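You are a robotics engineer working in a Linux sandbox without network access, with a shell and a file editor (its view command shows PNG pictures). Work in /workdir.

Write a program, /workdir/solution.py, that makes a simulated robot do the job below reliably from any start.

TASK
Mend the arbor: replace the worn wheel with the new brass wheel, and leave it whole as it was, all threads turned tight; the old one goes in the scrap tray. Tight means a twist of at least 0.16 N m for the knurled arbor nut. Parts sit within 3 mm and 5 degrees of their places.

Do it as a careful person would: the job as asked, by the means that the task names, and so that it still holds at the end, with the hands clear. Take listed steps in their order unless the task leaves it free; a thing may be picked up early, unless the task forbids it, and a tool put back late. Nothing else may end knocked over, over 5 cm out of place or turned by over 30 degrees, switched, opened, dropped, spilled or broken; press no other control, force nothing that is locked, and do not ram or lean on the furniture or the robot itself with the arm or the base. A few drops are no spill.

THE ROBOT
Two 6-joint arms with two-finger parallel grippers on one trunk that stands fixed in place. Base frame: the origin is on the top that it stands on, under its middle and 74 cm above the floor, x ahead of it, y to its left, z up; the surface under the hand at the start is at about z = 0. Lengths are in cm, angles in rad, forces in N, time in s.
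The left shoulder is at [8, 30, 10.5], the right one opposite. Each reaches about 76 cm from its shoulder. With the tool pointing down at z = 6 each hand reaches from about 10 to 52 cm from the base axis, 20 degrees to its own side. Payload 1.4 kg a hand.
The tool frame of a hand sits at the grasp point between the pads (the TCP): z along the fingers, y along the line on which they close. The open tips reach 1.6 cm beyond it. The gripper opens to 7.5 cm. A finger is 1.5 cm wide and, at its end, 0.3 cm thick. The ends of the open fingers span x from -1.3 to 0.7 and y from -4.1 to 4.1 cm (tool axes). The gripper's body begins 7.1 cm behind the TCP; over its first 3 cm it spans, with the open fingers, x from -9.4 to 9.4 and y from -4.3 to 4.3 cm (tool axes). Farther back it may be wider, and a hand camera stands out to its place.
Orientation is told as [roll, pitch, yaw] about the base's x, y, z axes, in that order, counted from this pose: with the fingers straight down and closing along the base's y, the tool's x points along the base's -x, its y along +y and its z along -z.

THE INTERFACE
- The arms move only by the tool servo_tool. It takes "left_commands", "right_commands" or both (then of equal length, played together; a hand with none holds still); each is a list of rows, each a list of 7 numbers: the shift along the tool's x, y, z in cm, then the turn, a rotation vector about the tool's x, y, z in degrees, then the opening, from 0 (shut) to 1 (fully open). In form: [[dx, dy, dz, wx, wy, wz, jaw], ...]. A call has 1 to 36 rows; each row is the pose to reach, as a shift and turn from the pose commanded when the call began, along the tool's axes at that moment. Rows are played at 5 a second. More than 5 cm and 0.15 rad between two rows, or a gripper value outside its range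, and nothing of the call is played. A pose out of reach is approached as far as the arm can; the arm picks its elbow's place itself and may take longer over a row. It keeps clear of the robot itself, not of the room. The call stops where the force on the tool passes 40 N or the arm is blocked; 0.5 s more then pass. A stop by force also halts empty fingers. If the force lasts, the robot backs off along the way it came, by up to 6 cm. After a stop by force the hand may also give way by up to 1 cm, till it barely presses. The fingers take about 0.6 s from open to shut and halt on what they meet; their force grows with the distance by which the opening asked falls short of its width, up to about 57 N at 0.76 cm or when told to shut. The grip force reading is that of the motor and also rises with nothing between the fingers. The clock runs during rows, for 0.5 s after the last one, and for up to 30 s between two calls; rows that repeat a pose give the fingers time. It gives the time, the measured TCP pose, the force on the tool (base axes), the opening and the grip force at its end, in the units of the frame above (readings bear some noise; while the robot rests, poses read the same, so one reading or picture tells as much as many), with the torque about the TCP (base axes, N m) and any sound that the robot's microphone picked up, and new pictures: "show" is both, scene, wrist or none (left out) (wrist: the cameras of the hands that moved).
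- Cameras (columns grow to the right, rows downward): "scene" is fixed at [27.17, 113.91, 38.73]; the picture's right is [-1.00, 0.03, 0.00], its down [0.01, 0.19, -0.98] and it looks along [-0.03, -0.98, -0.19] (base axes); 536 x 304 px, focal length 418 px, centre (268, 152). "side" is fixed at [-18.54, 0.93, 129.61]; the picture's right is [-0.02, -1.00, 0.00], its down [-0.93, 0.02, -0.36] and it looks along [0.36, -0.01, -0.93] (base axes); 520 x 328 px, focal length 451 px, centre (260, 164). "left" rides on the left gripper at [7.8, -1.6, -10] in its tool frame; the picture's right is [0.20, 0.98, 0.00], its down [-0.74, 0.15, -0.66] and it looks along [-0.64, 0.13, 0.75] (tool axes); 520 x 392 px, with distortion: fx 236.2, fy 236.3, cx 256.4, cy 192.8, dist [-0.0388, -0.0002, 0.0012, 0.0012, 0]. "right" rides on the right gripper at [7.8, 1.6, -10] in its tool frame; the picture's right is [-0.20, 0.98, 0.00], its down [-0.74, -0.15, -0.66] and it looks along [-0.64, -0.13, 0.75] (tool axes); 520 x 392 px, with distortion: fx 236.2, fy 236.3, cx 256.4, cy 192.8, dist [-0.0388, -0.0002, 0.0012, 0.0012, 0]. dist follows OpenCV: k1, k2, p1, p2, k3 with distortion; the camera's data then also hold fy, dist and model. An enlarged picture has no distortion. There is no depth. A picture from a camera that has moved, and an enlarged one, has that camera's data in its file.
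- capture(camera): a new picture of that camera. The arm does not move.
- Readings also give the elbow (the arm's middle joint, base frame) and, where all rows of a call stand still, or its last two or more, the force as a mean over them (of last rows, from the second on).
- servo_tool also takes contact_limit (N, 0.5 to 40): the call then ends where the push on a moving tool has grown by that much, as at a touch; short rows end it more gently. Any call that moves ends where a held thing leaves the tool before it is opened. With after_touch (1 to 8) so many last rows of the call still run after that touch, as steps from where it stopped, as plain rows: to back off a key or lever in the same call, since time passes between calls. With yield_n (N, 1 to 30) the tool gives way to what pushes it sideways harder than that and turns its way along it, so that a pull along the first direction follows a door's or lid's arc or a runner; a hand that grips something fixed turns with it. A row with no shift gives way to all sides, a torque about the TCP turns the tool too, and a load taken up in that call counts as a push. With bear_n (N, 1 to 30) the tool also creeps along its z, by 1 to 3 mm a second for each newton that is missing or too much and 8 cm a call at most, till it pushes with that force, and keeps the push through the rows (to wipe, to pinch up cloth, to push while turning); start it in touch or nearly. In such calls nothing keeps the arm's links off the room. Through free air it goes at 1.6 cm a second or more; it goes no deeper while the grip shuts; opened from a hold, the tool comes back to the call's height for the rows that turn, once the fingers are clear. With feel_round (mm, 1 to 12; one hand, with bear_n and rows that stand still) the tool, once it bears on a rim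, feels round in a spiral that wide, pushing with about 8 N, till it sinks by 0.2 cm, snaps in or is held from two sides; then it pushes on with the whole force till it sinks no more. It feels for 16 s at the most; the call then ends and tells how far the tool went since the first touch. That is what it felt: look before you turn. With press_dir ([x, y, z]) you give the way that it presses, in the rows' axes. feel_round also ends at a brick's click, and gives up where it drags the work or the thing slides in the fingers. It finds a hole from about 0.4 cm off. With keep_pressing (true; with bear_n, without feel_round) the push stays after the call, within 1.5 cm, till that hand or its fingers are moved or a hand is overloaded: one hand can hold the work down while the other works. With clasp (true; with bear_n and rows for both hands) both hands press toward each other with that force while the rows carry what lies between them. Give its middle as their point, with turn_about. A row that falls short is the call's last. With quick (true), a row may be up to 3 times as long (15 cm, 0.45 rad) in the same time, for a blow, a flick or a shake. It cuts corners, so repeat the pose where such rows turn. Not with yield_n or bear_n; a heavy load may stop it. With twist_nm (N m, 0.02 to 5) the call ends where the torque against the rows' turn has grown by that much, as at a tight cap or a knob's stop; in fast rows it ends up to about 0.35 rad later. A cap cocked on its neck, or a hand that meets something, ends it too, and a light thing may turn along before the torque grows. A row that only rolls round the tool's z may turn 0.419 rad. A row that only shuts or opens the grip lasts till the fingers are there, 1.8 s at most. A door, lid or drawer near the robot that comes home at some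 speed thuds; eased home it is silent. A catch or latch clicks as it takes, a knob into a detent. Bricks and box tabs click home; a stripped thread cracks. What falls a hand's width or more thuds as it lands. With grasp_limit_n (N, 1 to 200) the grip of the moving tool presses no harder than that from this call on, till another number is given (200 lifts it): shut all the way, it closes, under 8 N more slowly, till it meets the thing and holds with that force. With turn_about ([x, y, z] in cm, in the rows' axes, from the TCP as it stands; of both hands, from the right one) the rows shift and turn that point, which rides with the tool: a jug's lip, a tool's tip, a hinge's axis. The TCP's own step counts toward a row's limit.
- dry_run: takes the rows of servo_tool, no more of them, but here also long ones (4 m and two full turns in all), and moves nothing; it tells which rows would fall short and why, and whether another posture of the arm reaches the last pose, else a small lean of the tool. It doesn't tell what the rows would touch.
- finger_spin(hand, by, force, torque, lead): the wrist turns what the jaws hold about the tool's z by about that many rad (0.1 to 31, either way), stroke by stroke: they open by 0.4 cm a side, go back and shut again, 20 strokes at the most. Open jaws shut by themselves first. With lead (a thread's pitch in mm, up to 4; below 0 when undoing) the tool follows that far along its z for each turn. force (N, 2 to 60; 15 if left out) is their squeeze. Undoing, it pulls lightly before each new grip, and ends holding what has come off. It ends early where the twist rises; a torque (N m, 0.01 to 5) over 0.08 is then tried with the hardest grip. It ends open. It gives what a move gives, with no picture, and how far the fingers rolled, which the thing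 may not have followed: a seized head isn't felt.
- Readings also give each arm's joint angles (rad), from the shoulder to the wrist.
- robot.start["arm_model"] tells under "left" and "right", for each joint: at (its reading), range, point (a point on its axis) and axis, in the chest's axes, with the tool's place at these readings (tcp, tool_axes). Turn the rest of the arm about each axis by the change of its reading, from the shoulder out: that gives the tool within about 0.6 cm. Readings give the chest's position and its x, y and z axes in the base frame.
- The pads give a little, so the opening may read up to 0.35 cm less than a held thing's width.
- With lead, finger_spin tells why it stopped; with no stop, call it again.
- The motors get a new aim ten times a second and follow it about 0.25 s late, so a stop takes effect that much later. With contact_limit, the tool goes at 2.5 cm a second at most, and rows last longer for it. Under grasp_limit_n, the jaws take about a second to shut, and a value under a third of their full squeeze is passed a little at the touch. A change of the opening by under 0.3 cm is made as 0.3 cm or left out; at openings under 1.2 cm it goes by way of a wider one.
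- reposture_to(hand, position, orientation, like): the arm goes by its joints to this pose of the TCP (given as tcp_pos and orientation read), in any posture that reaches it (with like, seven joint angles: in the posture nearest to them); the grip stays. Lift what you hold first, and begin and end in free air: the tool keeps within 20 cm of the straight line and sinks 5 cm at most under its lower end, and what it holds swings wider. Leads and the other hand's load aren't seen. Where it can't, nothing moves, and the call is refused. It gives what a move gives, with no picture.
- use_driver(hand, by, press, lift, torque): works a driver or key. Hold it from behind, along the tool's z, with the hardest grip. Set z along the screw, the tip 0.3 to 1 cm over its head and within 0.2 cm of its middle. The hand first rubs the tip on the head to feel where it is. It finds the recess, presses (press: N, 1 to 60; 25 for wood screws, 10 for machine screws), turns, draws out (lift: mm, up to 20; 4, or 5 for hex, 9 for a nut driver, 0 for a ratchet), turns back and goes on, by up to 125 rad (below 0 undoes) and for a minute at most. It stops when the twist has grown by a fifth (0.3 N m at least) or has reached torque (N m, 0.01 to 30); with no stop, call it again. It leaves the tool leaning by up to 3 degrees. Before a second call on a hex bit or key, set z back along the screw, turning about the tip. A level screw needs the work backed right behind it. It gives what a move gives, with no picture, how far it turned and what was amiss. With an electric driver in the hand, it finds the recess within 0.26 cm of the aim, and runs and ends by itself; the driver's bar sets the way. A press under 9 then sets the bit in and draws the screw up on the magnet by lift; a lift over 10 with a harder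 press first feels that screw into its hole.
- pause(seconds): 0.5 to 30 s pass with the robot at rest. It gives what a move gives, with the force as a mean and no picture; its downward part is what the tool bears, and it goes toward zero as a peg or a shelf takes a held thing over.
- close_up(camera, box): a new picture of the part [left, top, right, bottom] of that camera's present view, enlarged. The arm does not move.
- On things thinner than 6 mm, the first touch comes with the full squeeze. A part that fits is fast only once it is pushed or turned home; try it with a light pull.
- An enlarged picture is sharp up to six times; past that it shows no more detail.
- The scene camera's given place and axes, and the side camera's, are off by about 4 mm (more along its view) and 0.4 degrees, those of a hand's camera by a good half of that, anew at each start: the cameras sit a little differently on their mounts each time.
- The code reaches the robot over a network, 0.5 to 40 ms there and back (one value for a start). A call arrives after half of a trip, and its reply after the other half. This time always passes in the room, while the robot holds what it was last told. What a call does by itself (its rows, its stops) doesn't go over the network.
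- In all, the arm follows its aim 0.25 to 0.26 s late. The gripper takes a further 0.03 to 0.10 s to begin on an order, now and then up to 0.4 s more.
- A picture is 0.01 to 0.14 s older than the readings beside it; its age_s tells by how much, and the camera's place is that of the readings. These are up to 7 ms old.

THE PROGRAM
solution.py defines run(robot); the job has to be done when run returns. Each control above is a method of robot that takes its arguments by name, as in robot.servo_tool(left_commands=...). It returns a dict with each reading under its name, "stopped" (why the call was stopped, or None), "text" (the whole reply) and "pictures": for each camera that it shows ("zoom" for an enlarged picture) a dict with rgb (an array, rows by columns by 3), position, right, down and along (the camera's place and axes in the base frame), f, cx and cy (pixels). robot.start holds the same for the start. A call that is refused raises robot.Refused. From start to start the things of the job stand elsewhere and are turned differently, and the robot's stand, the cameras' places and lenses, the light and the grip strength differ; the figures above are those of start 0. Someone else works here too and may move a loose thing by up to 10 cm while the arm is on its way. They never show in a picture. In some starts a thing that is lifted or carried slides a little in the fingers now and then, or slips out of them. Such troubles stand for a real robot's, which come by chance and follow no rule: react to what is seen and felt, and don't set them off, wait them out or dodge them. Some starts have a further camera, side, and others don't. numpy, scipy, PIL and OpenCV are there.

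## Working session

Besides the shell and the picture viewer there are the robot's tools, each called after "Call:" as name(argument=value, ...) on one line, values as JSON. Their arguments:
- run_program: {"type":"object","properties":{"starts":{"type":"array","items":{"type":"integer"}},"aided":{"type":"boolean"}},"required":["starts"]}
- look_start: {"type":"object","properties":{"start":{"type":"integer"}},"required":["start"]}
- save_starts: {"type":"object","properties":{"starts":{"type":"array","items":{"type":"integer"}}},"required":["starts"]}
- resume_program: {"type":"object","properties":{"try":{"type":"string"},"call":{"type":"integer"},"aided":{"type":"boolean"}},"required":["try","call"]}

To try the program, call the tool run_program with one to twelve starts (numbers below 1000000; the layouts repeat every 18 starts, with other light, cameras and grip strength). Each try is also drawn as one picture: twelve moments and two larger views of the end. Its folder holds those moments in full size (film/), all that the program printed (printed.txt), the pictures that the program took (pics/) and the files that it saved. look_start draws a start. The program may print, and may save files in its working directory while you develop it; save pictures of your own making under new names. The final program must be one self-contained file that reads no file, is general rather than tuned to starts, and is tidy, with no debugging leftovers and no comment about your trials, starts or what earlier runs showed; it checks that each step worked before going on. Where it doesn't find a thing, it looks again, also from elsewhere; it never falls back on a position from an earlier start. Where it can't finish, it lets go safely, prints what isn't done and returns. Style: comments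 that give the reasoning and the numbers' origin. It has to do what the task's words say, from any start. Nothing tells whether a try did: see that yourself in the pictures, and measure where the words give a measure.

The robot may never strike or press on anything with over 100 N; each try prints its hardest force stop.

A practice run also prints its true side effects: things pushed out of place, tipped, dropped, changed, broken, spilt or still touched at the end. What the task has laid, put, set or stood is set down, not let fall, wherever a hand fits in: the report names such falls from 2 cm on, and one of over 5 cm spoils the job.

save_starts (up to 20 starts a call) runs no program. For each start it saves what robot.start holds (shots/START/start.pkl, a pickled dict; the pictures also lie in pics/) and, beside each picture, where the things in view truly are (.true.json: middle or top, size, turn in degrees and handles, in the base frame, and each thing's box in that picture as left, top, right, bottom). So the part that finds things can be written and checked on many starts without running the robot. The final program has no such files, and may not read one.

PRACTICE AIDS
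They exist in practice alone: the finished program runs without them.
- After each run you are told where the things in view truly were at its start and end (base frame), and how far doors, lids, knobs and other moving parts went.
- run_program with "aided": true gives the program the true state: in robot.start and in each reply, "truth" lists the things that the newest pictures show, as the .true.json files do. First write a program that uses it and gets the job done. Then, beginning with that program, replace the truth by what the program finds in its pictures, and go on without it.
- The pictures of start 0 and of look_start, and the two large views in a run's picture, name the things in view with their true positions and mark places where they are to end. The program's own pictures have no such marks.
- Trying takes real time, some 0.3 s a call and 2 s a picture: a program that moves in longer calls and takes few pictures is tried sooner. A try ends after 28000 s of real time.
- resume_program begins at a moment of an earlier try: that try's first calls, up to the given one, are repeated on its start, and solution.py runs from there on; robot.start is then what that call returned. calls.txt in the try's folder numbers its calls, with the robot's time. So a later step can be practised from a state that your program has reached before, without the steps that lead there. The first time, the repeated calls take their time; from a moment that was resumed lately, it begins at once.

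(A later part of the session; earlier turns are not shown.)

View /workdir/view/scene_a.png

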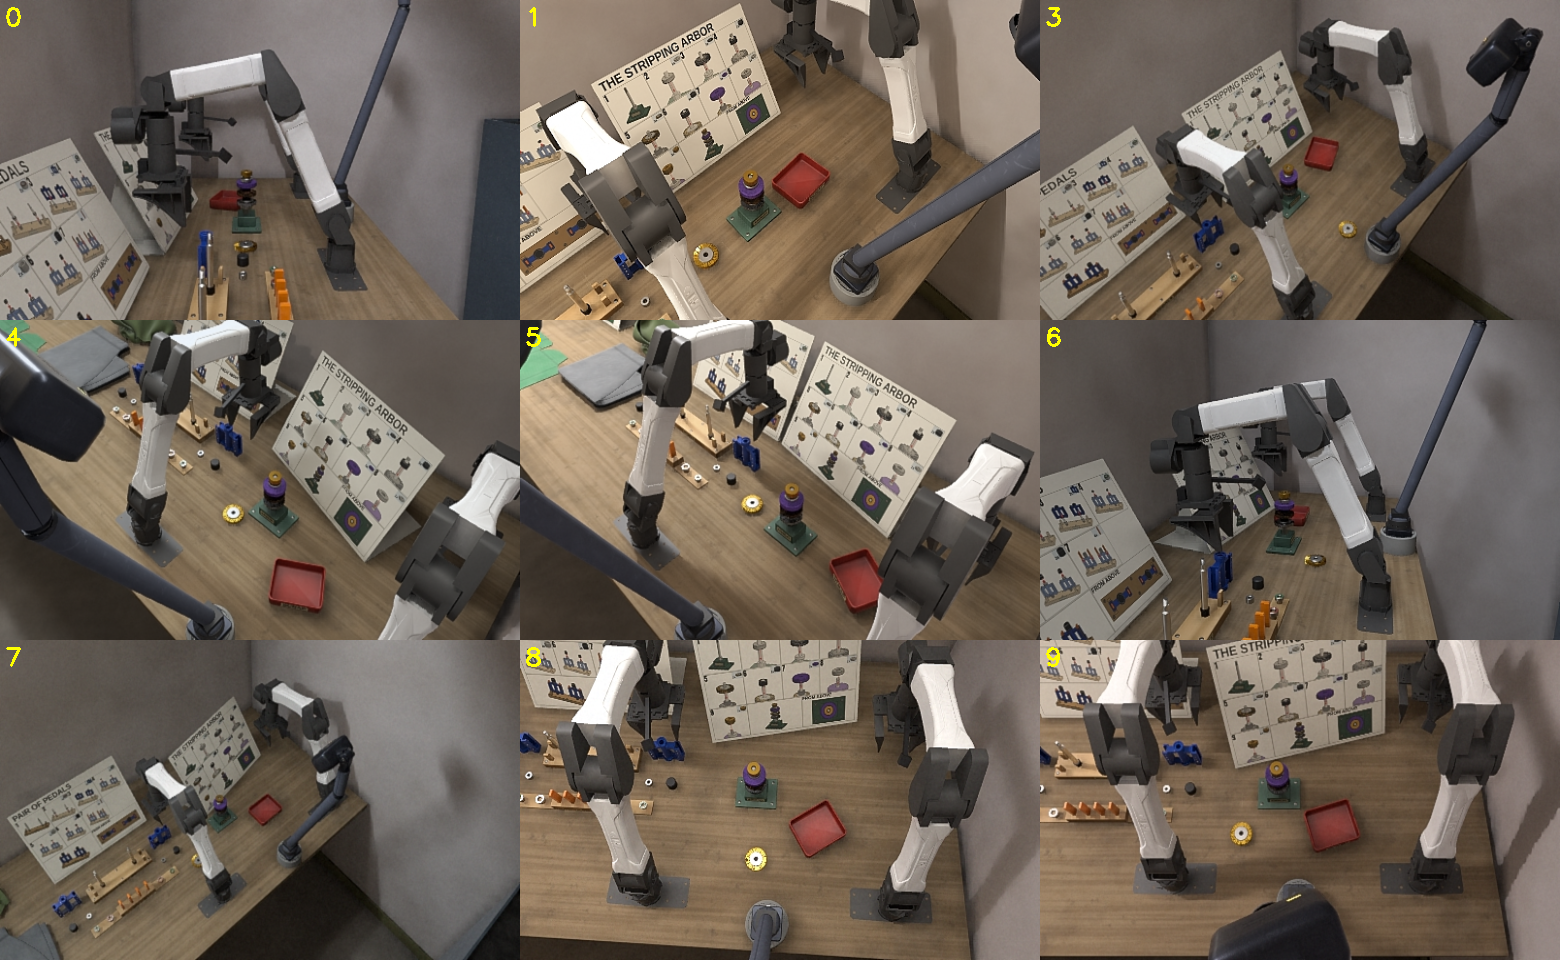

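View /workdir/view/scene_b.png

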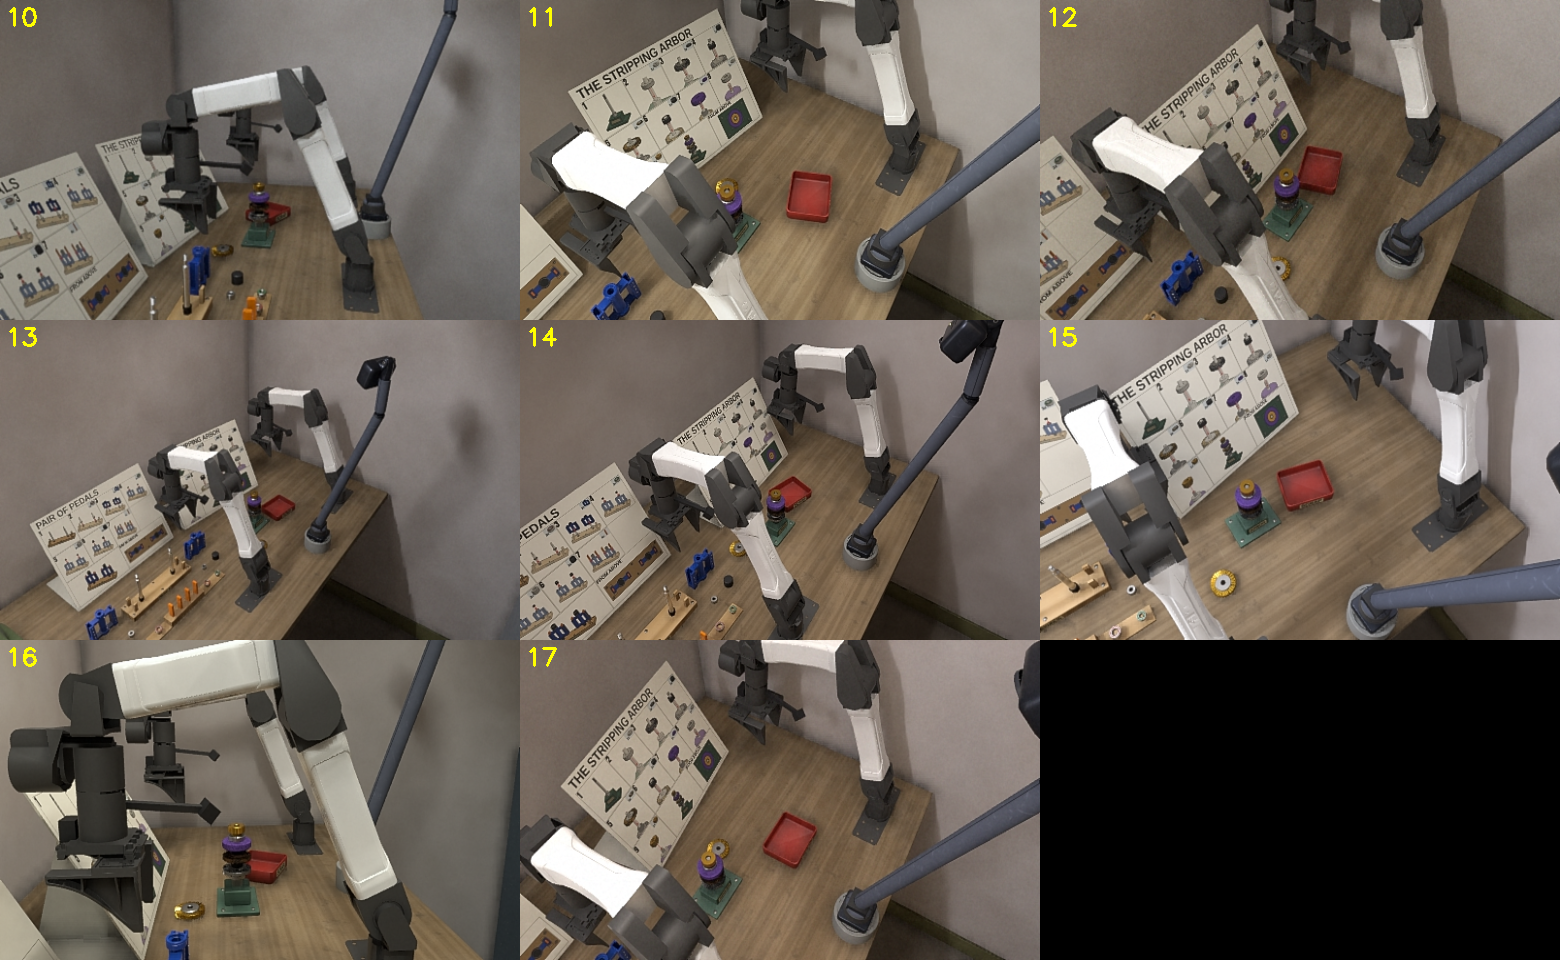

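```bash
cd /workdir; cat > tools_sum.py <<'E'
import json,glob,sys,pickle,os
for s in sorted(int(x) for x in os.listdir('shots')):
    if len(sys.argv)>1 and str(s) not in sys.argv[1:]: continue
    T={}
    for f in glob.glob(f'shots/{s}/pics/*.true.json'):
        for t in json.load(open(f))['things']:
            T[t['name']]=t
    d=pickle.load(open(f'shots/{s}/start.pkl','rb'))
    g=lambda n:(T[n]['centre'],T[n]['yaw']) if n in T else None
    known={'steel wire wheel','arbor spacer','brass wheel','stripping disc','arbor flange','knurled arbor nut','worn wheel','scrap','pedal body','pedal dust cap','knurled axle nut','scrap tray','small green bearing','large red bearing','pedal reflector','pedal leaflet','arbor leaflet','pedal parts board'}
    print(s,list(d['pictures']).count('side'),'worn',g('worn wheel'),'brass',g('brass wheel'),'tray',g('scrap tray'),'leaf',g('arbor leaflet'),'ped',g('pedal body'),[ (n,T[n].get('centre'),T[n]['size']) for n in T if n not in known])
E
python3 tools_sum.py
```

```text
0 1 worn ([26.5, 5.0, 8.9], -90.0) brass ([26.8, 19.8, 0.6], 10.0) tray ([31.8, -14.0, 1.4], -107.0) leaf None ped ([35.5, 30.5, 3.9], -90.0) []
1 1 worn ([26.5, 5.0, 8.9], -90.0) brass ([26.5, 19.4, 0.6], -34.0) tray ([24.9, -9.5, 1.4], -86.0) leaf None ped ([35.5, 30.5, 3.9], -90.0) []
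3 1 worn ([31.5, 5.0, 8.9], -90.0) brass ([10.9, 1.5, 0.6], 103.0) tray ([35.1, -16.5, 1.4], -67.0) leaf None ped ([40.5, 30.5, 3.9], -90.0) []
4 1 worn ([31.5, 10.0, 8.9], -90.0) brass ([24.6, 17.9, 0.6], -31.0) tray ([20.7, -6.7, 1.4], -59.0) leaf ([51.8, 2.6, 13.3], -107.0) ped ([40.5, 35.5, 3.9], -90.0) []
5 1 worn ([31.5, 5.0, 8.9], -90.0) brass ([30.8, 18.0, 0.6], -129.0) tray ([32.4, -15.1, 1.4], -116.0) leaf None ped ([40.5, 30.5, 3.9], -90.0) []
6 1 worn ([31.5, 5.0, 8.9], -90.0) brass ([21.3, 13.3, 0.6], 124.0) tray ([33.5, -16.2, 1.4], -90.0) leaf None ped ([40.5, 30.5, 3.9], -90.0) []
7 1 worn ([31.5, 10.0, 8.9], -90.0) brass ([22.9, 29.0, 0.6], -26.0) tray ([21.9, -6.5, 1.4], -89.0) leaf ([51.0, -2.9, 13.3], -77.0) ped ([40.5, 35.5, 3.9], -90.0) []
8 1 worn ([31.5, 5.0, 8.9], -90.0) brass ([14.6, 3.8, 0.6], 102.0) tray ([22.7, -11.5, 1.4], -57.0) leaf None ped ([40.5, 30.5, 3.9], -90.0) []
9 1 worn ([26.5, 5.0, 8.9], -90.0) brass ([16.2, 14.4, 0.6], 110.0) tray None leaf None ped ([35.5, 30.5, 3.9], -90.0) []
10 1 worn ([31.5, 10.0, 8.9], -90.0) brass ([39.4, 19.4, 0.6], 93.0) tray ([31.2, -6.3, 1.4], -118.0) leaf ([58.8, 7.3, 13.3], -101.0) ped ([40.5, 35.5, 3.9], -90.0) []
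11 1 worn ([31.5, 10.0, 8.9], -90.0) brass ([40.0, 1.1, 0.6], -4.0) tray ([21.1, -7.2, 1.4], -66.0) leaf None ped ([40.5, 35.5, 3.9], -90.0) []
12 1 worn ([26.5, 5.0, 8.9], -90.0) brass ([20.8, 17.1, 0.6], -137.0) tray ([26.3, -9.9, 1.4], -71.0) leaf ([46.1, 0.6, 13.3], -89.0) ped ([35.5, 30.5, 3.9], -90.0) []
13 1 worn ([26.5, 5.0, 8.9], -90.0) brass ([17.4, 13.6, 0.6], 24.0) tray None leaf None ped ([35.5, 30.5, 3.9], -90.0) []
14 1 worn ([26.5, 5.0, 8.9], -90.0) brass ([31.8, 17.3, 0.6], -120.0) tray ([30.2, -9.6, 1.4], -107.0) leaf ([51.3, -6.8, 13.3], -89.0) ped ([35.5, 30.5, 3.9], -90.0) []
15 1 worn ([31.5, 10.0, 8.9], -90.0) brass ([22.8, 22.5, 0.6], -6.0) tray ([32.0, -5.2, 1.4], -106.0) leaf ([56.1, 5.9, 13.3], -76.0) ped ([40.5, 35.5, 3.9], -90.0) []
16 1 worn ([26.5, 5.0, 8.9], -90.0) brass ([35.5, 8.4, 0.6], -8.0) tray None leaf ([51.5, 3.0, 13.3], -89.0) ped ([35.5, 30.5, 3.9], -90.0) []
17 1 worn ([31.5, 10.0, 8.9], -90.0) brass ([37.1, 1.1, 0.6], -127.0) tray ([22.3, -9.8, 1.4], -90.0) leaf ([59.0, -4.4, 13.3], -81.0) ped ([40.5, 35.5, 3.9], -90.0) []
```

```bash
cd /workdir; cat > solution.py <<'E'
import numpy as np, cv2, pickle
def proj(p,X):
    d=np.array(X,float)-p['position']
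    return p['cx']+p['f']*d@p['right']/(d@p['along']), p['cy']+p['f']*d@p['down']/(d@p['along'])
def run(robot):
    s=robot.start
    print([m for m in dir(robot) if not m.startswith('_')])
    print(s.get('truth'))
    for cam in ['scene','side']:
        p=s['pictures'][cam]
        for X,h in [((26.5,5,8),34),((26.8,19.8,.6),20)]:
            u,v=proj(p,X)
            r=robot.close_up(camera=cam,box=[int(u-h*1.3),int(v-h),int(u+h*1.3),int(v+h)])
            print(r['text'],{k:(v if k!='rgb' else v.shape) for k,v in r['pictures']['zoom'].items()})
    r=robot.close_up(camera='side',box=[170,25,335,130])
    r=robot.close_up(camera='side',box=[175,40,255,100])
    r=robot.close_up(camera='side',box=[250,40,330,100])
    r=robot.close_up(camera='side',box=[175,70,255,130])
    r=robot.servo_tool(left_commands=[[0,0,-2*i,0,0,0,1] for i in range(1,8)],show='wrist')
    print(r['text'])
    print({k:v for k,v in r.items() if k not in('pictures','text')})
    r=robot.dry_run(left_commands=[[13,-24,0,0,0,0,1],[13,-24,12,0,0,0,1],[13,-24,12,0,0,120,1],[13,-24,12,0,0,-120,1]])
    print(r)
E
```

```text
(no output)
```

Call:
run_program(starts=[0], aided=true)

```text
start 0: the program ran to its end; ended at 1 s after 10 calls; force stops 0; side effects: none; picture: runs/002_start0/film.png
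truly, at the start (base frame, cm): steel wire wheel middle [26.5, 5.0, 6.5], turned -90.0 degrees; arbor spacer middle [26.5, 5.0, 7.7], turned -90.0 degrees; brass wheel middle [26.8, 19.8, 0.6], turned 10.0 degrees; stripping disc middle [26.5, 5.0, 11.4], turned -90.0 degrees; arbor flange middle [26.5, 5.0, 12.5], turned -90.0 degrees; knurled arbor nut middle [26.5, 5.0, 13.8], turned -90.0 degrees; worn wheel middle [26.5, 5.0, 8.9], turned -90.0 degrees; scrap top [31.8, -14.0, 0.4], turned -107.0 degrees; pedal body middle [35.5, 30.5, 3.9], turned -90.0 degrees; pedal dust cap middle [27.5, 28.2, 1.1], turned -90.0 degrees; knurled axle nut middle [27.5, 34.5, 0.6], turned -90.0 degrees; scrap tray middle [31.8, -14.0, 1.4], turned -107.0 degrees; small green bearing middle [21.0, 34.5, 1.7], turned -90.0 degrees; large red bearing middle [21.0, 40.0, 1.7], turned -90.0 degrees; pedal reflector middle [21.0, 45.6, 3.7], turned -90.0 degrees; pedal leaflet middle [57.4, 51.0, 13.3], turned -90.0 degrees
truly, at the end (base frame, cm): steel wire wheel middle [26.5, 5.0, 6.5], turned -90.0 degrees; arbor spacer middle [26.5, 5.0, 7.7], turned -90.0 degrees; brass wheel middle [26.8, 19.8, 0.6], turned 10.0 degrees; stripping disc middle [26.5, 5.0, 11.4], turned -90.0 degrees; arbor flange middle [26.5, 5.0, 12.5], turned -90.0 degrees; knurled arbor nut middle [26.5, 5.0, 13.8], turned -90.0 degrees; worn wheel middle [26.5, 5.0, 8.9], turned -90.0 degrees; scrap top [31.8, -14.0, 0.4], turned -107.0 degrees; pedal body middle [35.5, 30.5, 3.9], turned -90.0 degrees; pedal dust cap middle [27.5, 28.2, 1.1], turned -90.0 degrees; knurled axle nut middle [27.5, 34.5, 0.6], turned -90.0 degrees; scrap tray middle [31.8, -14.0, 1.4], turned -107.0 degrees; small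 green bearing middle [21.0, 34.5, 1.7], turned -90.0 degrees; large red bearing middle [21.0, 40.0, 1.7], turned -90.0 degrees; pedal reflector middle [21.0, 45.6, 3.7], turned -90.0 degrees; pedal leaflet middle [57.4, 51.0, 13.3], turned -90.0 degrees
top_z': [0.0, 26.5]}]}
{'stopped': None, 'text': 'left hand would fall short: row 4 (row 4: joint 6 at its end (1 is at the shoulder); short by 0.3 cm and 0.785 rad; no clear posture reaches the last pose from here)', 'left hand would fall short': 'row 4 (row 4: joint 6 at its end (1 is at the shoulder); short by 0.3 cm and 0.785 rad; no clear posture reaches the last pose from here)', 'truth': [{'name': 'steel wire wheel', 'centre': [26.5, 5.0, 6.5], 'size': [5.6, 5.6, 1.2], 'yaw': -90.0, 'tilt': 0, 'foot_top_z': [5.9, 7.1]}, {'name': 'arbor spacer', 'centre': [26.5, 5.0, 7.7], 'size': [2.4, 2.4, 1.2], 'yaw': -90.0, 'tilt': 0, 'foot_top_z': [7.1, 8.3]}, {'name': 'brass wheel', 'centre': [26.8, 19.8, 0.6], 'size': [5.6, 5.6, 1.2], 'yaw': 10.0, 'tilt': 0, 'foot_top_z': [0.0, 1.2]}, {'name': 'stripping disc', 'centre': [26.5, 5.0, 11.4], 'size': [5.6, 5.6, 1.3], 'yaw': -90.0, 'tilt': 0, 'foot_top_z': [10.7, 12.0]}, {'name': 'arbor flange', 'centre': [26.5, 5.0, 12.5], 'size': [3.2, 3.2, 0.9], 'yaw': -90.0, 'tilt': 0, 'foot_top_z': [12.0, 12.9]}, {'name': 'knurled arbor nut', 'centre': [26.5, 5.0, 13.8], 'size': [3.2, 3.2, 1.7], 'yaw': -90.0, 'tilt': 0, 'foot_top_z': [13.0, 14.7]}, {'name': 'worn wheel', 'centre': [26.5, 5.0, 8.9], 'size': [5.6, 5.6, 1.2], 'yaw': -90.0, 'tilt': 0, 'foot_top_z': [8.3, 9.5]}, {'name': 'scrap', 'top': [31.8, -14.0, 0.4], 'size': [11.4, 9.4], 'yaw': -107.0}, {'name': 'pedal body', 'centre': [35.5, 30.5, 3.9], 'size': [8.7, 3.0, 7.8], 'yaw': -90.0, 'tilt': 0, 'foot_top_z': [0.0, 7.8]}, {'name':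 'pedal dust cap', 'centre': [27.5, 28.2, 1.1], 'size': [2.7, 2.7, 2.1], 'yaw': -90.0, 'tilt': 0, 'foot_top_z': [0.0, 2.1]}, {'name': 'knurled axle nut', 'centre': [27.5, 34.5, 0.6], 'size': [1.8, 1.8, 1.1], 'yaw': -90.0, 'tilt': 0, 'foot_top_z': [0.0, 1.1]}, {'name': 'scrap tray', 'centre': [31.8, -14.0, 1.4], 'size': [12.0, 10.0, 2.8], 'yaw': -107.0, 'tilt': 0, 'foot_top_z': [0.0, 2.8]}, {'name': 'small green bearing', 'centre': [21.0, 34.5, 1.7], 'size': [1.9, 1.9, 0.7], 'yaw': -90.0, 'tilt': 0, 'foot_top_z': [1.3, 2.0]}, {'name': 'large red bearing', 'centre': [21.0, 40.0, 1.7], 'size': [2.2, 2.2, 0.8], 'yaw': -90.0, 'tilt': 0, 'foot_top_z': [1.3, 2.1]}, {'name': 'pedal reflector', 'centre': [21.0, 45.6, 3.7], 'size': [0.7, 1.6, 6.4], 'yaw': -90.0, 'tilt': 0, 'foot_top_z': [0.5, 6.9]}, {'name': 'pedal leaflet', 'centre': [57.4, 51.0, 13.3], 'size': [42.0, 19.3, 26.5], 'yaw': -90.0, 'tilt': 0, 'foot_top_z': [0.0, 26.5]}], 'pictures': {}}
```

```bash
cd /workdir; ls -R runs/002_start0; cut -c1-700 runs/002_start0/printed.txt; cat runs/002_start0/calls.txt
```

```text
runs/002_start0:
calls.txt
film
film.png
pics
printed.txt
solution.py

runs/002_start0/film:
00_0s.png
01_0s.png
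02_0s.png
03_0s.png
04_0s.png
05_0s.png
06_1s.png
07_1s.png
08_1s.png
09_1s.png
10_1s.png
11_1s.png

runs/002_start0/pics:
000_left.json
000_left.png
000_right.json
000_right.png
000_scene.json
000_scene.png
000_side.json
000_side.png
001_zoom.json
001_zoom.png
002_zoom.json
002_zoom.png
003_zoom.json
003_zoom.png
004_zoom.json
004_zoom.png
005_zoom.json
005_zoom.png
006_zoom.json
006_zoom.png
007_zoom.json
007_zoom.png
008_zoom.json
008_zoom.png
009_left.json
009_left.png
['Refused', 'start']
[{'name': 'steel wire wheel', 'centre': [26.5, 5.0, 6.5], 'size': [5.6, 5.6, 1.2], 'yaw': -90.0, 'tilt': 0, 'foot_top_z': [5.9, 7.1]}, {'name': 'arbor spacer', 'centre': [26.5, 5.0, 7.7], 'size': [2.4, 2.4, 1.2], 'yaw': -90.0, 'tilt': 0, 'foot_top_z': [7.1, 8.3]}, {'name': 'brass wheel', 'centre': [26.8, 19.8, 0.6], 'size': [5.6, 5.6, 1.2], 'yaw': 10.0, 'tilt': 0, 'foot_top_z': [0.0, 1.2]}, {'name': 'stripping disc', 'centre': [26.5, 5.0, 11.4], 'size': [5.6, 5.6, 1.3], 'yaw': -90.0, 'tilt': 0, 'foot_top_z': [10.7, 12.0]}, {'name': 'arbor flange', 'centre': [26.5, 5.0, 12.5], 'size': [3.2, 3.2, 0.9], 'yaw': -90.0, 'tilt': 0, 'foot_top_z': [12.0, 12.9]}, {'name': 'knurled arbor nut', 'centre'
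4.47 times; it has an f, cx and cy of its own {'position': array([ 27.17, 113.91,  38.73]), 'right': array([-0.9994,  0.0344,  0.    ]), 'down': array([ 0.0066,  0.1923, -0.9813]), 'along': array([-0.0338, -0.9807, -0.1924]), 'f': 1867.0, 'cx': 321.6, 'cy': 0.0, 'age_s': 0.114, 'rgb': (304, 536, 3)}
7.60 times; it has an f, cx and cy of its own {'position': array([ 27.17, 113.91,  38.73]), 'right': array([-0.9994,  0.0344,  0.    ]), 'down': array([ 0.0066,  0.1923, -0.9813]), 'along': array([-0.0338, -0.9807, -0.1924]), 'f': 3173.9, 'cx': 366.8, 'cy': -456.0, 'age_s': 0.078, 'rgb': (304, 536, 3)}
4.82 times; it has an f, cx and cy of its own {'position': array([-18.54,   0.93, 129.61]), 'right': array([-0.0161, -0.9999,  0.    ]), 'down': array([-0.9337,  0.0151, -0.3578]), 'along': array([ 0.3578, -0.0058, -0.9338]), 'f': 2173.4, 'cx': 342.0, 'cy': 139.9, 'age_s': 0.102, 'rgb': (328, 520, 3)}
8.20 times; it has an f, cx and cy of its own {'position': array([-18.54,   0.93, 129.61]), 'right': array([-0.0161, -0.9999,  0.    ]), 'down': array([-0.9337,  0.0151, -0.3578]), 'along': array([ 0.3578, -0.0058, -0.9338]), 'f': 3694.8, 'cx': 793.0, 'cy': 57.4, 'age_s': 0.066, 'rgb': (328, 520, 3)}
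time_s: 1.3
left_tcp_pos: [40.03, 29.36, 15.56]
left_orientation: [-0.014, -0.026, 0.004]
left_wrist_force: [-4.0, -0.9, -3.1]
left_ft_torque: [0.0, -0.06, 0.01]
left_grip_width: 7.52
left_gripper_force: 0.1
left_joint angles: [0.01, 0.435, 0.0, 1.168, 1.513, 1.559, 0.014]
left_elbow: [19.11, 29.89, 34.4]
left hand out of reach, approached as far as the arm can: row 2 (row 2: joint 4 at its end (1 is at the shoulder); short by 0.4 cm and 0.0 rad)
right_tcp_pos: [39.69, -29.33, 12.44]
right_orientation: [0.011, 0.012, -0.002]
right_wrist_force: [-0.1, -0.4, 0.4]
right_ft_torque: [-0.03, 0.02, -0.02]
right_grip_width: 7.52
right_gripper_force: 0.0
right_joint angles: [0.012, 0.442, 0.0, 1.288, 1.424, 1.56, 0.014]
right_elbow: [19.3, -29.8, 34.39]
left joints allow a turn about the tool's z of: [2.094, -2.094]
chest position: [0.0, -0.0, 10.49]
chest axes: [[1.0, 0.0, 0.0], [0.0, 1.0, 0.0], [0.0, 0.0, 1.0]]
{'stopped': None, 'time_s': 1.3, 'left_tcp_pos': [40.03, 29.36, 15.56], 'left_orientation': [-0.014, -0.026, 0.004], 'left_wrist_force': [-4.0, -0.9, -3.1], 'left_ft_torque': [0.0, -0.06, 0.01], 'left_grip_width': 7.52, 'left_gripper_force': 0.1, 'left_joint angles': [0.01, 0.435, 0.0, 1.168, 1.513, 1.559, 0.014], 'left_elbow': [19.11, 29.89, 34.4], 'left hand out of reach, approached as far as the arm can': 'row 2 (row 2: joint 4 at its end (1 is at the shoulder); short by 0.4 cm and 0.0 rad)', 'right_tcp_pos': [39.69, -29.33, 12.44], 'right_orientation': [0.011, 0.012, -0.002], 'right_wrist_force': [-0.1, -0.4, 0.4], 'right_ft_torque': [-0.03, 0.02, -0.02], 'right_grip_width': 7.52, 'right
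{'stopped': None, 'text': 'left hand would fall short: row 4 (row 4: joint 6 at its end (1 is at the shoulder); short by 0.3 cm and 0.785 rad; no clear posture reaches the last pose from here)', 'left hand would fall short': 'row 4 (row 4: joint 6 at its end (1 is at the shoulder); short by 0.3 cm and 0.785 rad; no clear posture reaches the last pose from here)', 'truth': [{'name': 'steel wire wheel', 'centre': [26.5, 5.0, 6.5], 'size': [5.6, 5.6, 1.2], 'yaw': -90.0, 'tilt': 0, 'foot_top_z': [5.9, 7.1]}, {'name': 'arbor spacer', 'centre': [26.5, 5.0, 7.7], 'size': [2.4, 2.4, 1.2], 'yaw': -90.0, 'tilt': 0, 'foot_top_z': [7.1, 8.3]}, {'name': 'brass wheel', 'centre': [26.8, 19.8, 0.6], 'size':
1 0.1 s close_up
2 0.1 s close_up
3 0.1 s close_up
4 0.1 s close_up
5 0.2 s close_up
6 0.2 s close_up
7 0.2 s close_up
8 0.2 s close_up
9 1.3 s servo_tool
10 1.3 s dry_run
```

```bash
cd /workdir; cat > mont.py <<'E'
import sys,cv2,numpy as np,os
# mont.py out cols files...
out=sys.argv[1];cols=int(sys.argv[2]);fs=sys.argv[3:]
ims=[cv2.imread(f) for f in fs]
H=max(i.shape[0] for i in ims);W=max(i.shape[1] for i in ims)
o=[]
for f,i in zip(fs,ims):
    c=np.zeros((H,W,3),np.uint8);c[:i.shape[0],:i.shape[1]]=i
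    cv2.putText(c,os.path.basename(f)[:-4],(3,14),0,0.5,(0,255,255),1);o.append(c)
while len(o)%cols:o.append(o[0]*0)
cv2.imwrite(out,np.vstack([np.hstack(o[i:i+cols]) for i in range(0,len(o),cols)]))
E
python3 mont.py view/m.png 3 runs/002_start0/pics/00[1-9]*.png
```

```text
(no output)
```

View /workdir/view/m.png

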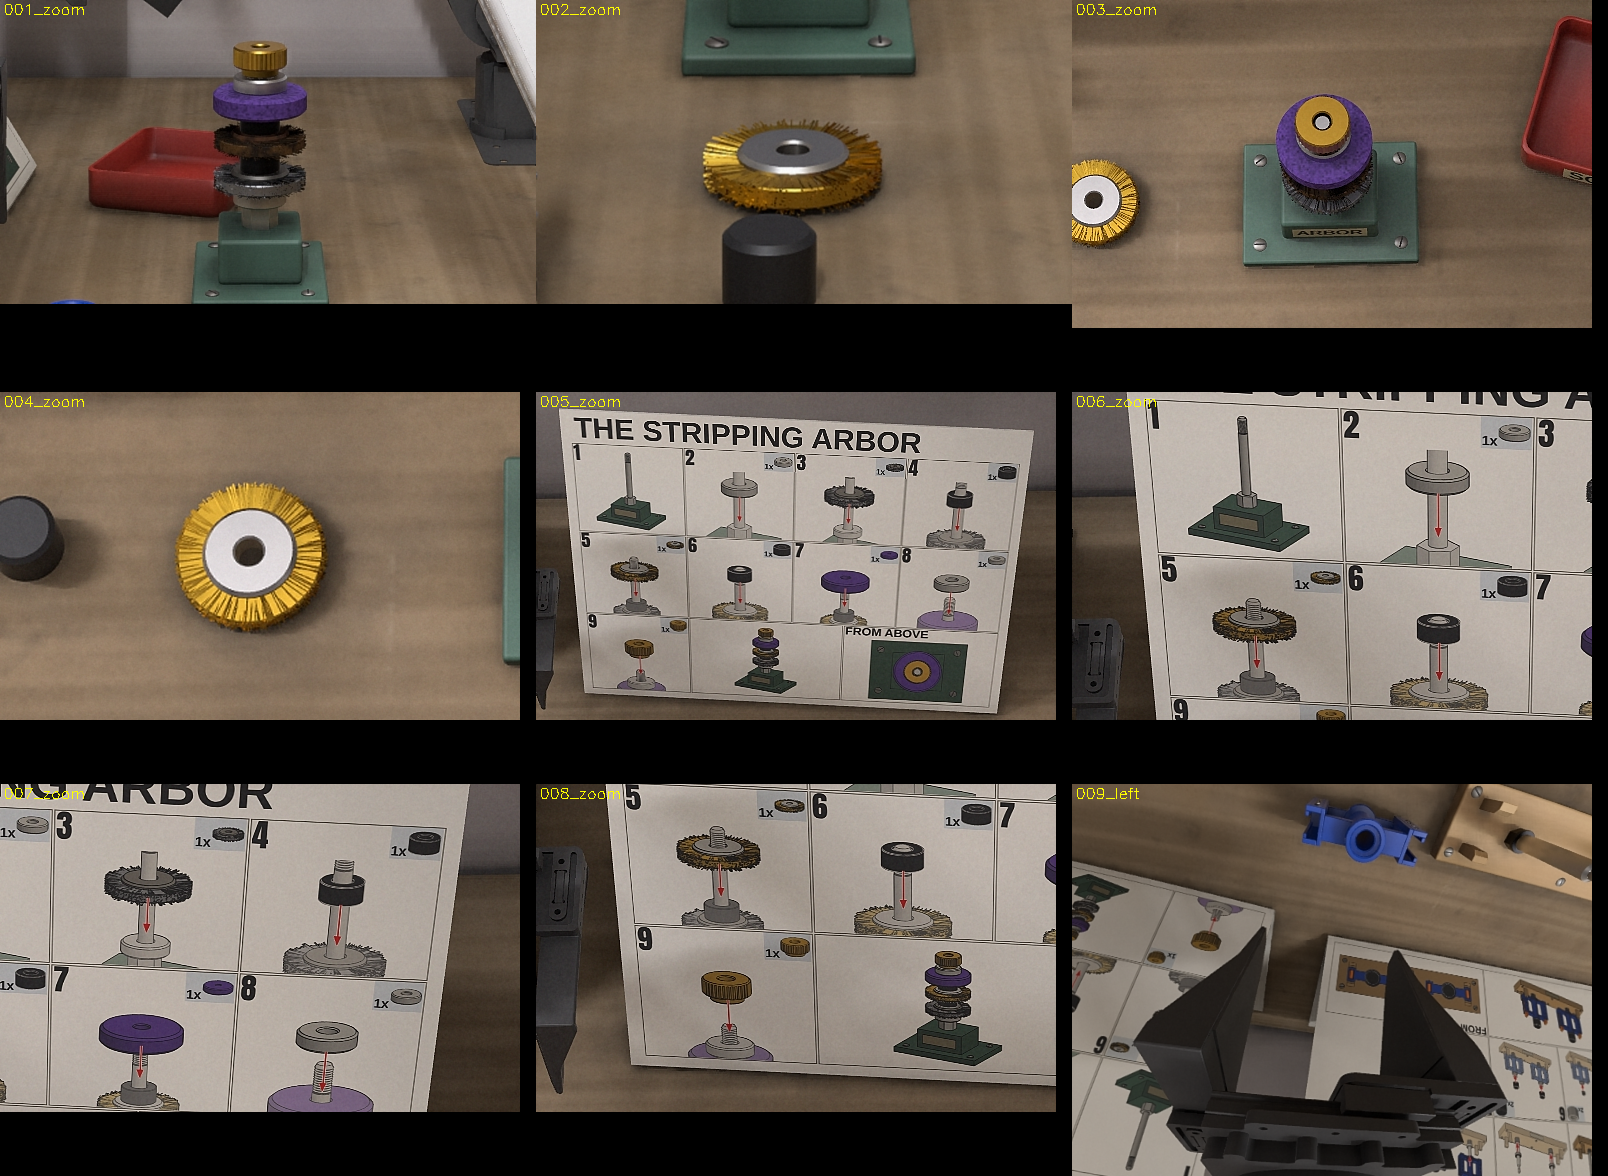

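```bash
cd /workdir; cat > kin.py <<'E'
import numpy as np,pickle
from scipy.spatial.transform import Rotation as Rot
from scipy.optimize import least_squares
R0=np.diag([-1.,1,-1])
class Kin:
    def __init__(s,m,chest):
        s.at=np.array(m['at']);s.rng=np.array(m['range']);s.pt=np.array(m['point'])+chest;s.ax=np.array(m['axis'],float)
        s.tcp=np.array(m['tcp'])+chest;s.R=Rot.from_matrix(np.array(m['tool_axes']).T).as_matrix()
        n=np.linalg.norm(s.ax,axis=1);s.ax[n>0]/=n[n>0,None]
    def fk(s,q):
        p=s.tcp.copy();R=s.R.copy()
        for j in range(6,-1,-1):
            if j==2: continue
            M=Rot.from_rotvec(s.ax[j]*(q[j]-s.at[j])).as_matrix()
            p=s.pt[j]+M@(p-s.pt[j]);R=M@R
        return p,R
    def ik(s,p,R,q0=None):
        q0=s.at if q0 is None else q0
        def f(x):
            P,Q=s.fk(np.insert(x,2,0));return np.r_[P-p,20*Rot.from_matrix(Q@R.T).as_rotvec()]
        r=least_squares(f,np.delete(q0,2));return np.insert(r.x,2,0),r.cost
def rpy(o): return Rot.from_euler('xyz',o).as_matrix()@R0
if __name__=='__main__':
    d=pickle.load(open('shots/0/start.pkl','rb'))
    K=Kin(d['arm_model']['left'],np.array(d['chest position']))
    np.set_printoptions(precision=3,suppress=True)
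    p,R=K.fk([0.01, 0.435, 0.0, 1.168, 1.513, 1.559, 0.014]);print(p,Rot.from_matrix(R@R0.T).as_euler('xyz'))
    for r in [12,16,20,24,28,32,36,40,44,48,52]:
        print(r,[ (z,round(K.ik(np.array([6+r,30,z]),R0)[0][4],3)) for z in (2,14,15,16,17,18,20)])
    for t in [0,2,5,10,15,20,30,45]:
        print(t,[ (z,float(round(K.ik(np.array([6+33,30,z]),rpy([0,-np.radians(t),0]))[0][4],3))) for z in (2,15,16,17,18,20,22,25,30)])
    for s in [0,1,3,4,5]:
        d=pickle.load(open(f'shots/{s}/start.pkl','rb'))
        K=Kin(d['arm_model']['left'],np.array(d['chest position']));p,R=K.fk([0,0.4,0,1.3,1.4,np.pi/2,0]);print(p,Rot.from_matrix(R@R0.T).as_euler('xyz'))
E
python3 kin.py | sed 's/np.float64//g'
```

```text
[40.023 29.399 15.513] [-0.012 -0.025  0.004]
12 [(2, (0.955)), (14, (1.464)), (15, (1.502)), (16, (1.539)), (17, (1.576)), (18, (1.613)), (20, (1.687))]
16 [(2, (0.903)), (14, (1.41)), (15, (1.449)), (16, (1.488)), (17, (1.526)), (18, (1.565)), (20, (1.642))]
20 [(2, (0.885)), (14, (1.381)), (15, (1.421)), (16, (1.46)), (17, (1.5)), (18, (1.54)), (20, (1.62))]
24 [(2, (0.896)), (14, (1.377)), (15, (1.417)), (16, (1.457)), (17, (1.497)), (18, (1.538)), (20, (1.621))]
28 [(2, (0.929)), (14, (1.396)), (15, (1.437)), (16, (1.478)), (17, (1.52)), (18, (1.562)), (20, (1.651))]
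32 [(2, (0.982)), (14, (1.443)), (15, (1.486)), (16, (1.529)), (17, (1.573)), (18, (1.62)), (20, (1.719))]
36 [(2, (1.058)), (14, (1.528)), (15, (1.575)), (16, (1.625)), (17, (1.678)), (18, (1.737)), (20, (1.887))]
40 [(2, (1.163)), (14, (1.698)), (15, (1.778)), (16, (1.938)), (17, (1.945)), (18, (1.95)), (20, (1.96))]
44 [(2, (1.321)), (14, (1.825)), (15, (1.831)), (16, (1.837)), (17, (1.843)), (18, (1.848)), (20, (1.856))]
48 [(2, (1.608)), (14, (1.721)), (15, (1.727)), (16, (1.732)), (17, (1.737)), (18, (1.741)), (20, (1.748))]
52 [(2, (1.506)), (14, (1.612)), (15, (1.618)), (16, (1.623)), (17, (1.627)), (18, (1.631)), (20, (1.637))]
0 [(2, 0.999), (15, 1.503), (16, 1.547), (17, 1.593), (18, 1.641), (20, 1.746), (22, 1.873), (25, 2.149), (30, 2.154)]
2 [(2, 0.955), (15, 1.459), (16, 1.503), (17, 1.548), (18, 1.595), (20, 1.696), (22, 1.814), (25, 2.134), (30, 2.138)]
5 [(2, 0.889), (15, 1.394), (16, 1.436), (17, 1.48), (18, 1.526), (20, 1.622), (22, 1.731), (25, 1.965), (30, 2.114)]
10 [(2, 0.778), (15, 1.286), (16, 1.327), (17, 1.37), (18, 1.413), (20, 1.504), (22, 1.603), (25, 1.784), (30, 2.076)]
15 [(2, 0.666), (15, 1.178), (16, 1.219), (17, 1.26), (18, 1.302), (20, 1.389), (22, 1.482), (25, 1.64), (30, 2.04)]
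20 [(2, 0.552), (15, 1.071), (16, 1.111), (17, 1.152), (18, 1.193), (20, 1.277), (22, 1.364), (25, 1.509), (30, 1.872)]
30 [(2, 0.317), (15, 0.855), (16, 0.895), (17, 0.934), (18, 0.974), (20, 1.054), (22, 1.135), (25, 1.263), (30, 1.513)]
45 [(2, -0.07), (15, 0.524), (16, 0.564), (17, 0.603), (18, 0.642), (20, 0.719), (22, 0.795), (25, 0.91), (30, 1.112)]
[39.957 29.997 13.414] [-0.    -0.042  0.   ]
[39.964 29.983 13.427] [ 0.    -0.042 -0.   ]
[39.958 30.    13.414] [-0.    -0.042 -0.   ]
[39.958 30.008 13.408] [-0.    -0.042 -0.   ]
[39.961 29.999 13.424] [-0.    -0.042 -0.   ]
```

```bash
cd /workdir; cat > lib0.py <<'E'
import numpy as np, cv2, pickle
from scipy.spatial.transform import Rotation as Rot
R0=np.diag([-1.,1,-1])
np.set_printoptions(precision=3,suppress=True,linewidth=200)
def rpy(o): return Rot.from_euler('xyz',o).as_matrix()@R0
def ori(p,tilt=0,spin=0):
    a=np.arctan2(p[1]-30,p[0]-6)
    return Rot.from_euler('ZYZ',[a,-np.radians(tilt),np.radians(spin)]).as_matrix()@R0
def proj(p,X):
    d=np.array(X,float)-p['position']
    return p['cx']+p['f']*d@p['right']/(d@p['along']), p['cy']+p['f']*d@p['down']/(d@p['along'])
class A:
    def __init__(s,robot):
        s.rb=robot;s.log=[];s.take(robot.start);s.cp=s.p.copy();s.cR=s.R.copy();s.jaw=1
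    def take(s,r):
        s.r=r;s.p=np.array(r['left_tcp_pos']);s.R=rpy(r['left_orientation']);s.q=np.array(r['left_joint angles']);s.F=np.array(r['left_wrist_force']);s.T=np.array(r['left_ft_torque']);s.w=r['left_grip_width']
    def rec(s,tag,r):
        s.log.append(dict(tag=tag,cp=s.cp.copy(),cR=s.cR.copy(),p=s.p,R=s.R,q=s.q,F=s.F,T=s.T,w=s.w,r=r))
    def extra(s,r):
        return ' | '.join(l for l in r['text'].split('\n') if not l.startswith(('right','chest','left_tcp','left_ori','left_wrist_force:','left_ft','left_joint a','left_elbow','left joints allow','left_grip_w')))
    def go(s,p=None,R=None,jaw=None,step=2.5,hold=0,tag='',show='none',astep=0.12,quiet=False,**kw):
        p=s.cp if p is None else np.array(p,float);R=s.cR if R is None else R
        if jaw is not None:s.jaw=jaw
        d=s.cR.T@(p-s.cp);w=Rot.from_matrix(s.cR.T@R).as_rotvec()
        n=int(max(1,np.ceil(np.linalg.norm(d)/step),np.ceil(np.linalg.norm(w)/astep)))
        rows=[[*map(float,d*min(i,n)/n),*map(float,np.degrees(w)*min(i,n)/n),float(s.jaw)] for i in range(1,n+1+hold)]
        r=s.rb.servo_tool(left_commands=rows,show=show,**kw)
        s.cp=p.copy();s.cR=R.copy();s.take(r);s.rec(tag,r)
        if not quiet: print(tag,'p',s.p,'err',s.p-p,np.degrees(Rot.from_matrix(R.T@s.R).as_rotvec()).round(1),'F',s.F,'T',s.T,'w',s.w,s.extra(r))
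        return r
    def zoom(s,cam,u,v,k,tag=''):
        W,H={'left':(520,392),'right':(520,392),'scene':(536,304),'side':(520,328)}[cam]
        w,h=W/k/2,H/k/2
        u=min(max(u,w),W-w);v=min(max(v,h),H-h)
        r=s.rb.close_up(camera=cam,box=[int(u-w),int(v-h),int(u+w),int(v+h)]);s.rec(tag+':'+cam,r);return r['pictures']['zoom']
    def fixed(s,cam,X,k=5,tag=''):
        return s.zoom(cam,*proj(s.cams[cam],X),k,tag)
    def save(s): pickle.dump(s.log,open('log.pkl','wb'))
E
cat > exp1.py <<'E'
def run(robot):
    a=A(robot);a.cams=robot.start['pictures']
    P=np.array([26.5,5,21])
    a.go([36,29,22],ori([36,29],15),tag='up')
    a.go(P,ori(P,14),tag='over',show='wrist')
    a.zoom('left',256,130,3)
    a.fixed('scene',[26.5,5,19],3)
    P=np.array([26.5,5,18]);R=ori(P,8)
    a.go(P,R,tag='over',show='wrist')
    a.zoom('left',256,130,3)
    a.fixed('scene',[26.5,5,18],4)
    a.go(jaw=0,tag='shut',show='wrist')
    a.zoom('left',256,160,3)
    a.fixed('scene',[26.5,5,18],4)
    Ra=rpy([0,-np.radians(8),0])
    a.go(P,Ra,jaw=.45);a.fixed('scene',[26.5,5,19],5)
    Ra=rpy([0,-np.radians(8),-np.pi/2])
    a.go(P,Ra,jaw=.45);a.fixed('scene',[26.5,5,19],5)
    P=np.array([26.5,5,19]);R=ori(P,14)
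    a.go(P,R,jaw=1)
    for ax in range(3):
        for d in [.2,.4,.6,.8,1,1.1,1.2,1,.8,.6,.4,.2,0,-.2,-.4,-.6,-.8,-1,-1.1,-1.2,-1,-.8,-.6,-.4,-.2,0]:
            a.go(P+ori(P)[:,ax]*d,R,tag=f'ax{ax} {d}',hold=2,quiet=True)
    for ax in range(3):
        for d in [1,2,3,4,5,4,3,2,1,0,-1,-2,-3,-4,-5,-4,-3,-2,-1,0]:
            a.go(P,R@Rot.from_rotvec(np.eye(3)[ax]*np.radians(d)).as_matrix(),tag=f'rot{ax} {d}',hold=2,quiet=True)
    a.save()
E
cat lib0.py exp1.py > solution.py
```

```text
(no output)
```

Call:
run_program(starts=[16])

```text
start 16: the program ran to its end; ended at 169 s after 153 calls; force stops 0; side effects: none; picture: runs/003_start16/film.png
truly, at the start (base frame, cm): arbor flange middle [26.5, 5.0, 5.5], turned -90.0 degrees; steel wire wheel middle [26.5, 5.0, 6.5], turned -90.0 degrees; arbor spacer middle [26.5, 5.0, 7.7], turned -90.0 degrees; brass wheel middle [35.5, 8.4, 0.6], turned -8.0 degrees; arbor spacer middle [26.5, 5.0, 10.1], turned -90.0 degrees; stripping disc middle [26.5, 5.0, 11.4], turned -90.0 degrees; arbor flange middle [26.5, 5.0, 12.5], turned -90.0 degrees; knurled arbor nut middle [26.5, 5.0, 13.8], turned -90.0 degrees; worn wheel middle [26.5, 5.0, 8.9], turned -90.0 degrees; scrap top [20.5, -9.7, 0.4], turned -116.0 degrees; pedal body middle [35.5, 30.5, 3.9], turned -90.0 degrees; pedal dust cap middle [27.5, 28.2, 1.1], turned -90.0 degrees; pedal reflector middle [21.0, 45.6, 3.7], turned -90.0 degrees; pedal leaflet middle [57.4, 51.0, 13.3], turned -90.0 degrees; pedal reflector middle [21.0, 49.2, 3.7], turned -90.0 degrees; arbor leaflet middle [51.5, 3.0, 13.3], turned -89.0 degrees
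truly, at the end (base frame, cm): arbor flange middle [26.5, 5.0, 5.5], turned -90.0 degrees; steel wire wheel middle [26.5, 5.0, 6.5], turned -90.0 degrees; arbor spacer middle [26.5, 5.0, 7.7], turned -90.0 degrees; brass wheel middle [35.5, 8.4, 0.6], turned -8.0 degrees; arbor spacer middle [26.5, 5.0, 10.1], turned -90.0 degrees; stripping disc middle [26.5, 5.0, 11.4], turned -90.0 degrees; arbor flange middle [26.5, 5.0, 12.5], turned -90.0 degrees; knurled arbor nut middle [26.5, 5.0, 13.8], turned -90.0 degrees; worn wheel middle [26.5, 5.0, 8.9], turned -90.0 degrees; scrap top [20.5, -9.7, 0.4], turned -116.0 degrees; scrap tray middle [20.5, -9.7, 1.4], turned -116.0 degrees; arbor leaflet middle [51.5, 3.0, 13.3], turned -89.0 degrees; pedal dust cap middle [27.5, 28.2, 1.1], turned -90.0 degrees; pedal body middle [35.5, 30.5, 3.9], turned -90.0 degrees; pedal reflector middle [21.0, 45.6, 3.7], turned -90.0 degrees
up p [36.26 29.06 21.2 ] err [ 0.26  0.06 -0.8 ] [ 0.5  0.9 -0.8] F [-0.7  0.2 -1.8] T [-0.02 -0.09  0.03] w 7.5 time_s: 1.6 | left_gripper_force: 0.2
over p [26.31  5.27 20.89] err [-0.19  0.27 -0.11] [ 0.3  0.1 -0.8] F [-3.6  2.4 -3.6] T [-0.01 -0.03  0.05] w 7.5 time_s: 4.3 | left_gripper_force: 0.1
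over p [26.69  4.74 18.74] err [ 0.19 -0.26  0.74] [ 0.3 -1.8 -0.6] F [-0.1 -0.8  1.9] T [0. 0. 0.] w 7.5 time_s: 5.3 | left_gripper_force: 0.0
shut p [26.63  4.73 18.67] err [ 0.13 -0.27  0.67] [ 0.3 -1.6 -0.6] F [ 0.6 -0.9  2.6] T [-0.07 -0.01  0.  ] w 0.0 time_s: 6.5 | left_mean force: [0.63, -0.63, 1.9] | left_gripper_force: 39.3
 p [26.66  4.49 18.13] err [ 0.16 -0.51  0.13] [ 1.6 -0.2  2.6] F [ 2.3 -1.9  2. ] T [-0.06  0.03 -0.01] w 3.41 time_s: 8.7 | left_gripper_force: 0.1
 p [26.88  5.03 18.07] err [0.38 0.03 0.07] [-1.3 -0.3 -2.8] F [ 1.8 -0.7  0.8] T [ 0.   -0.06  0.02] w 3.41 time_s: 12.0 | left_gripper_force: 0.0
 p [26.3   4.74 18.74] err [-0.2  -0.26 -0.26] [1.  1.1 1.9] F [ 2.1 -4.4  3.5] T [-0.01  0.08 -0.05] w 7.5 time_s: 13.9 | left_gripper_force: 0.1
```

```bash
cd /workdir; ls runs/003_start16; python3 mont.py view/m.png 3 $(ls runs/003_start16/pics/*.png | grep -v 000_)
```

```text
calls.txt
film
film.png
log.pkl
pics
printed.txt
solution.py
```

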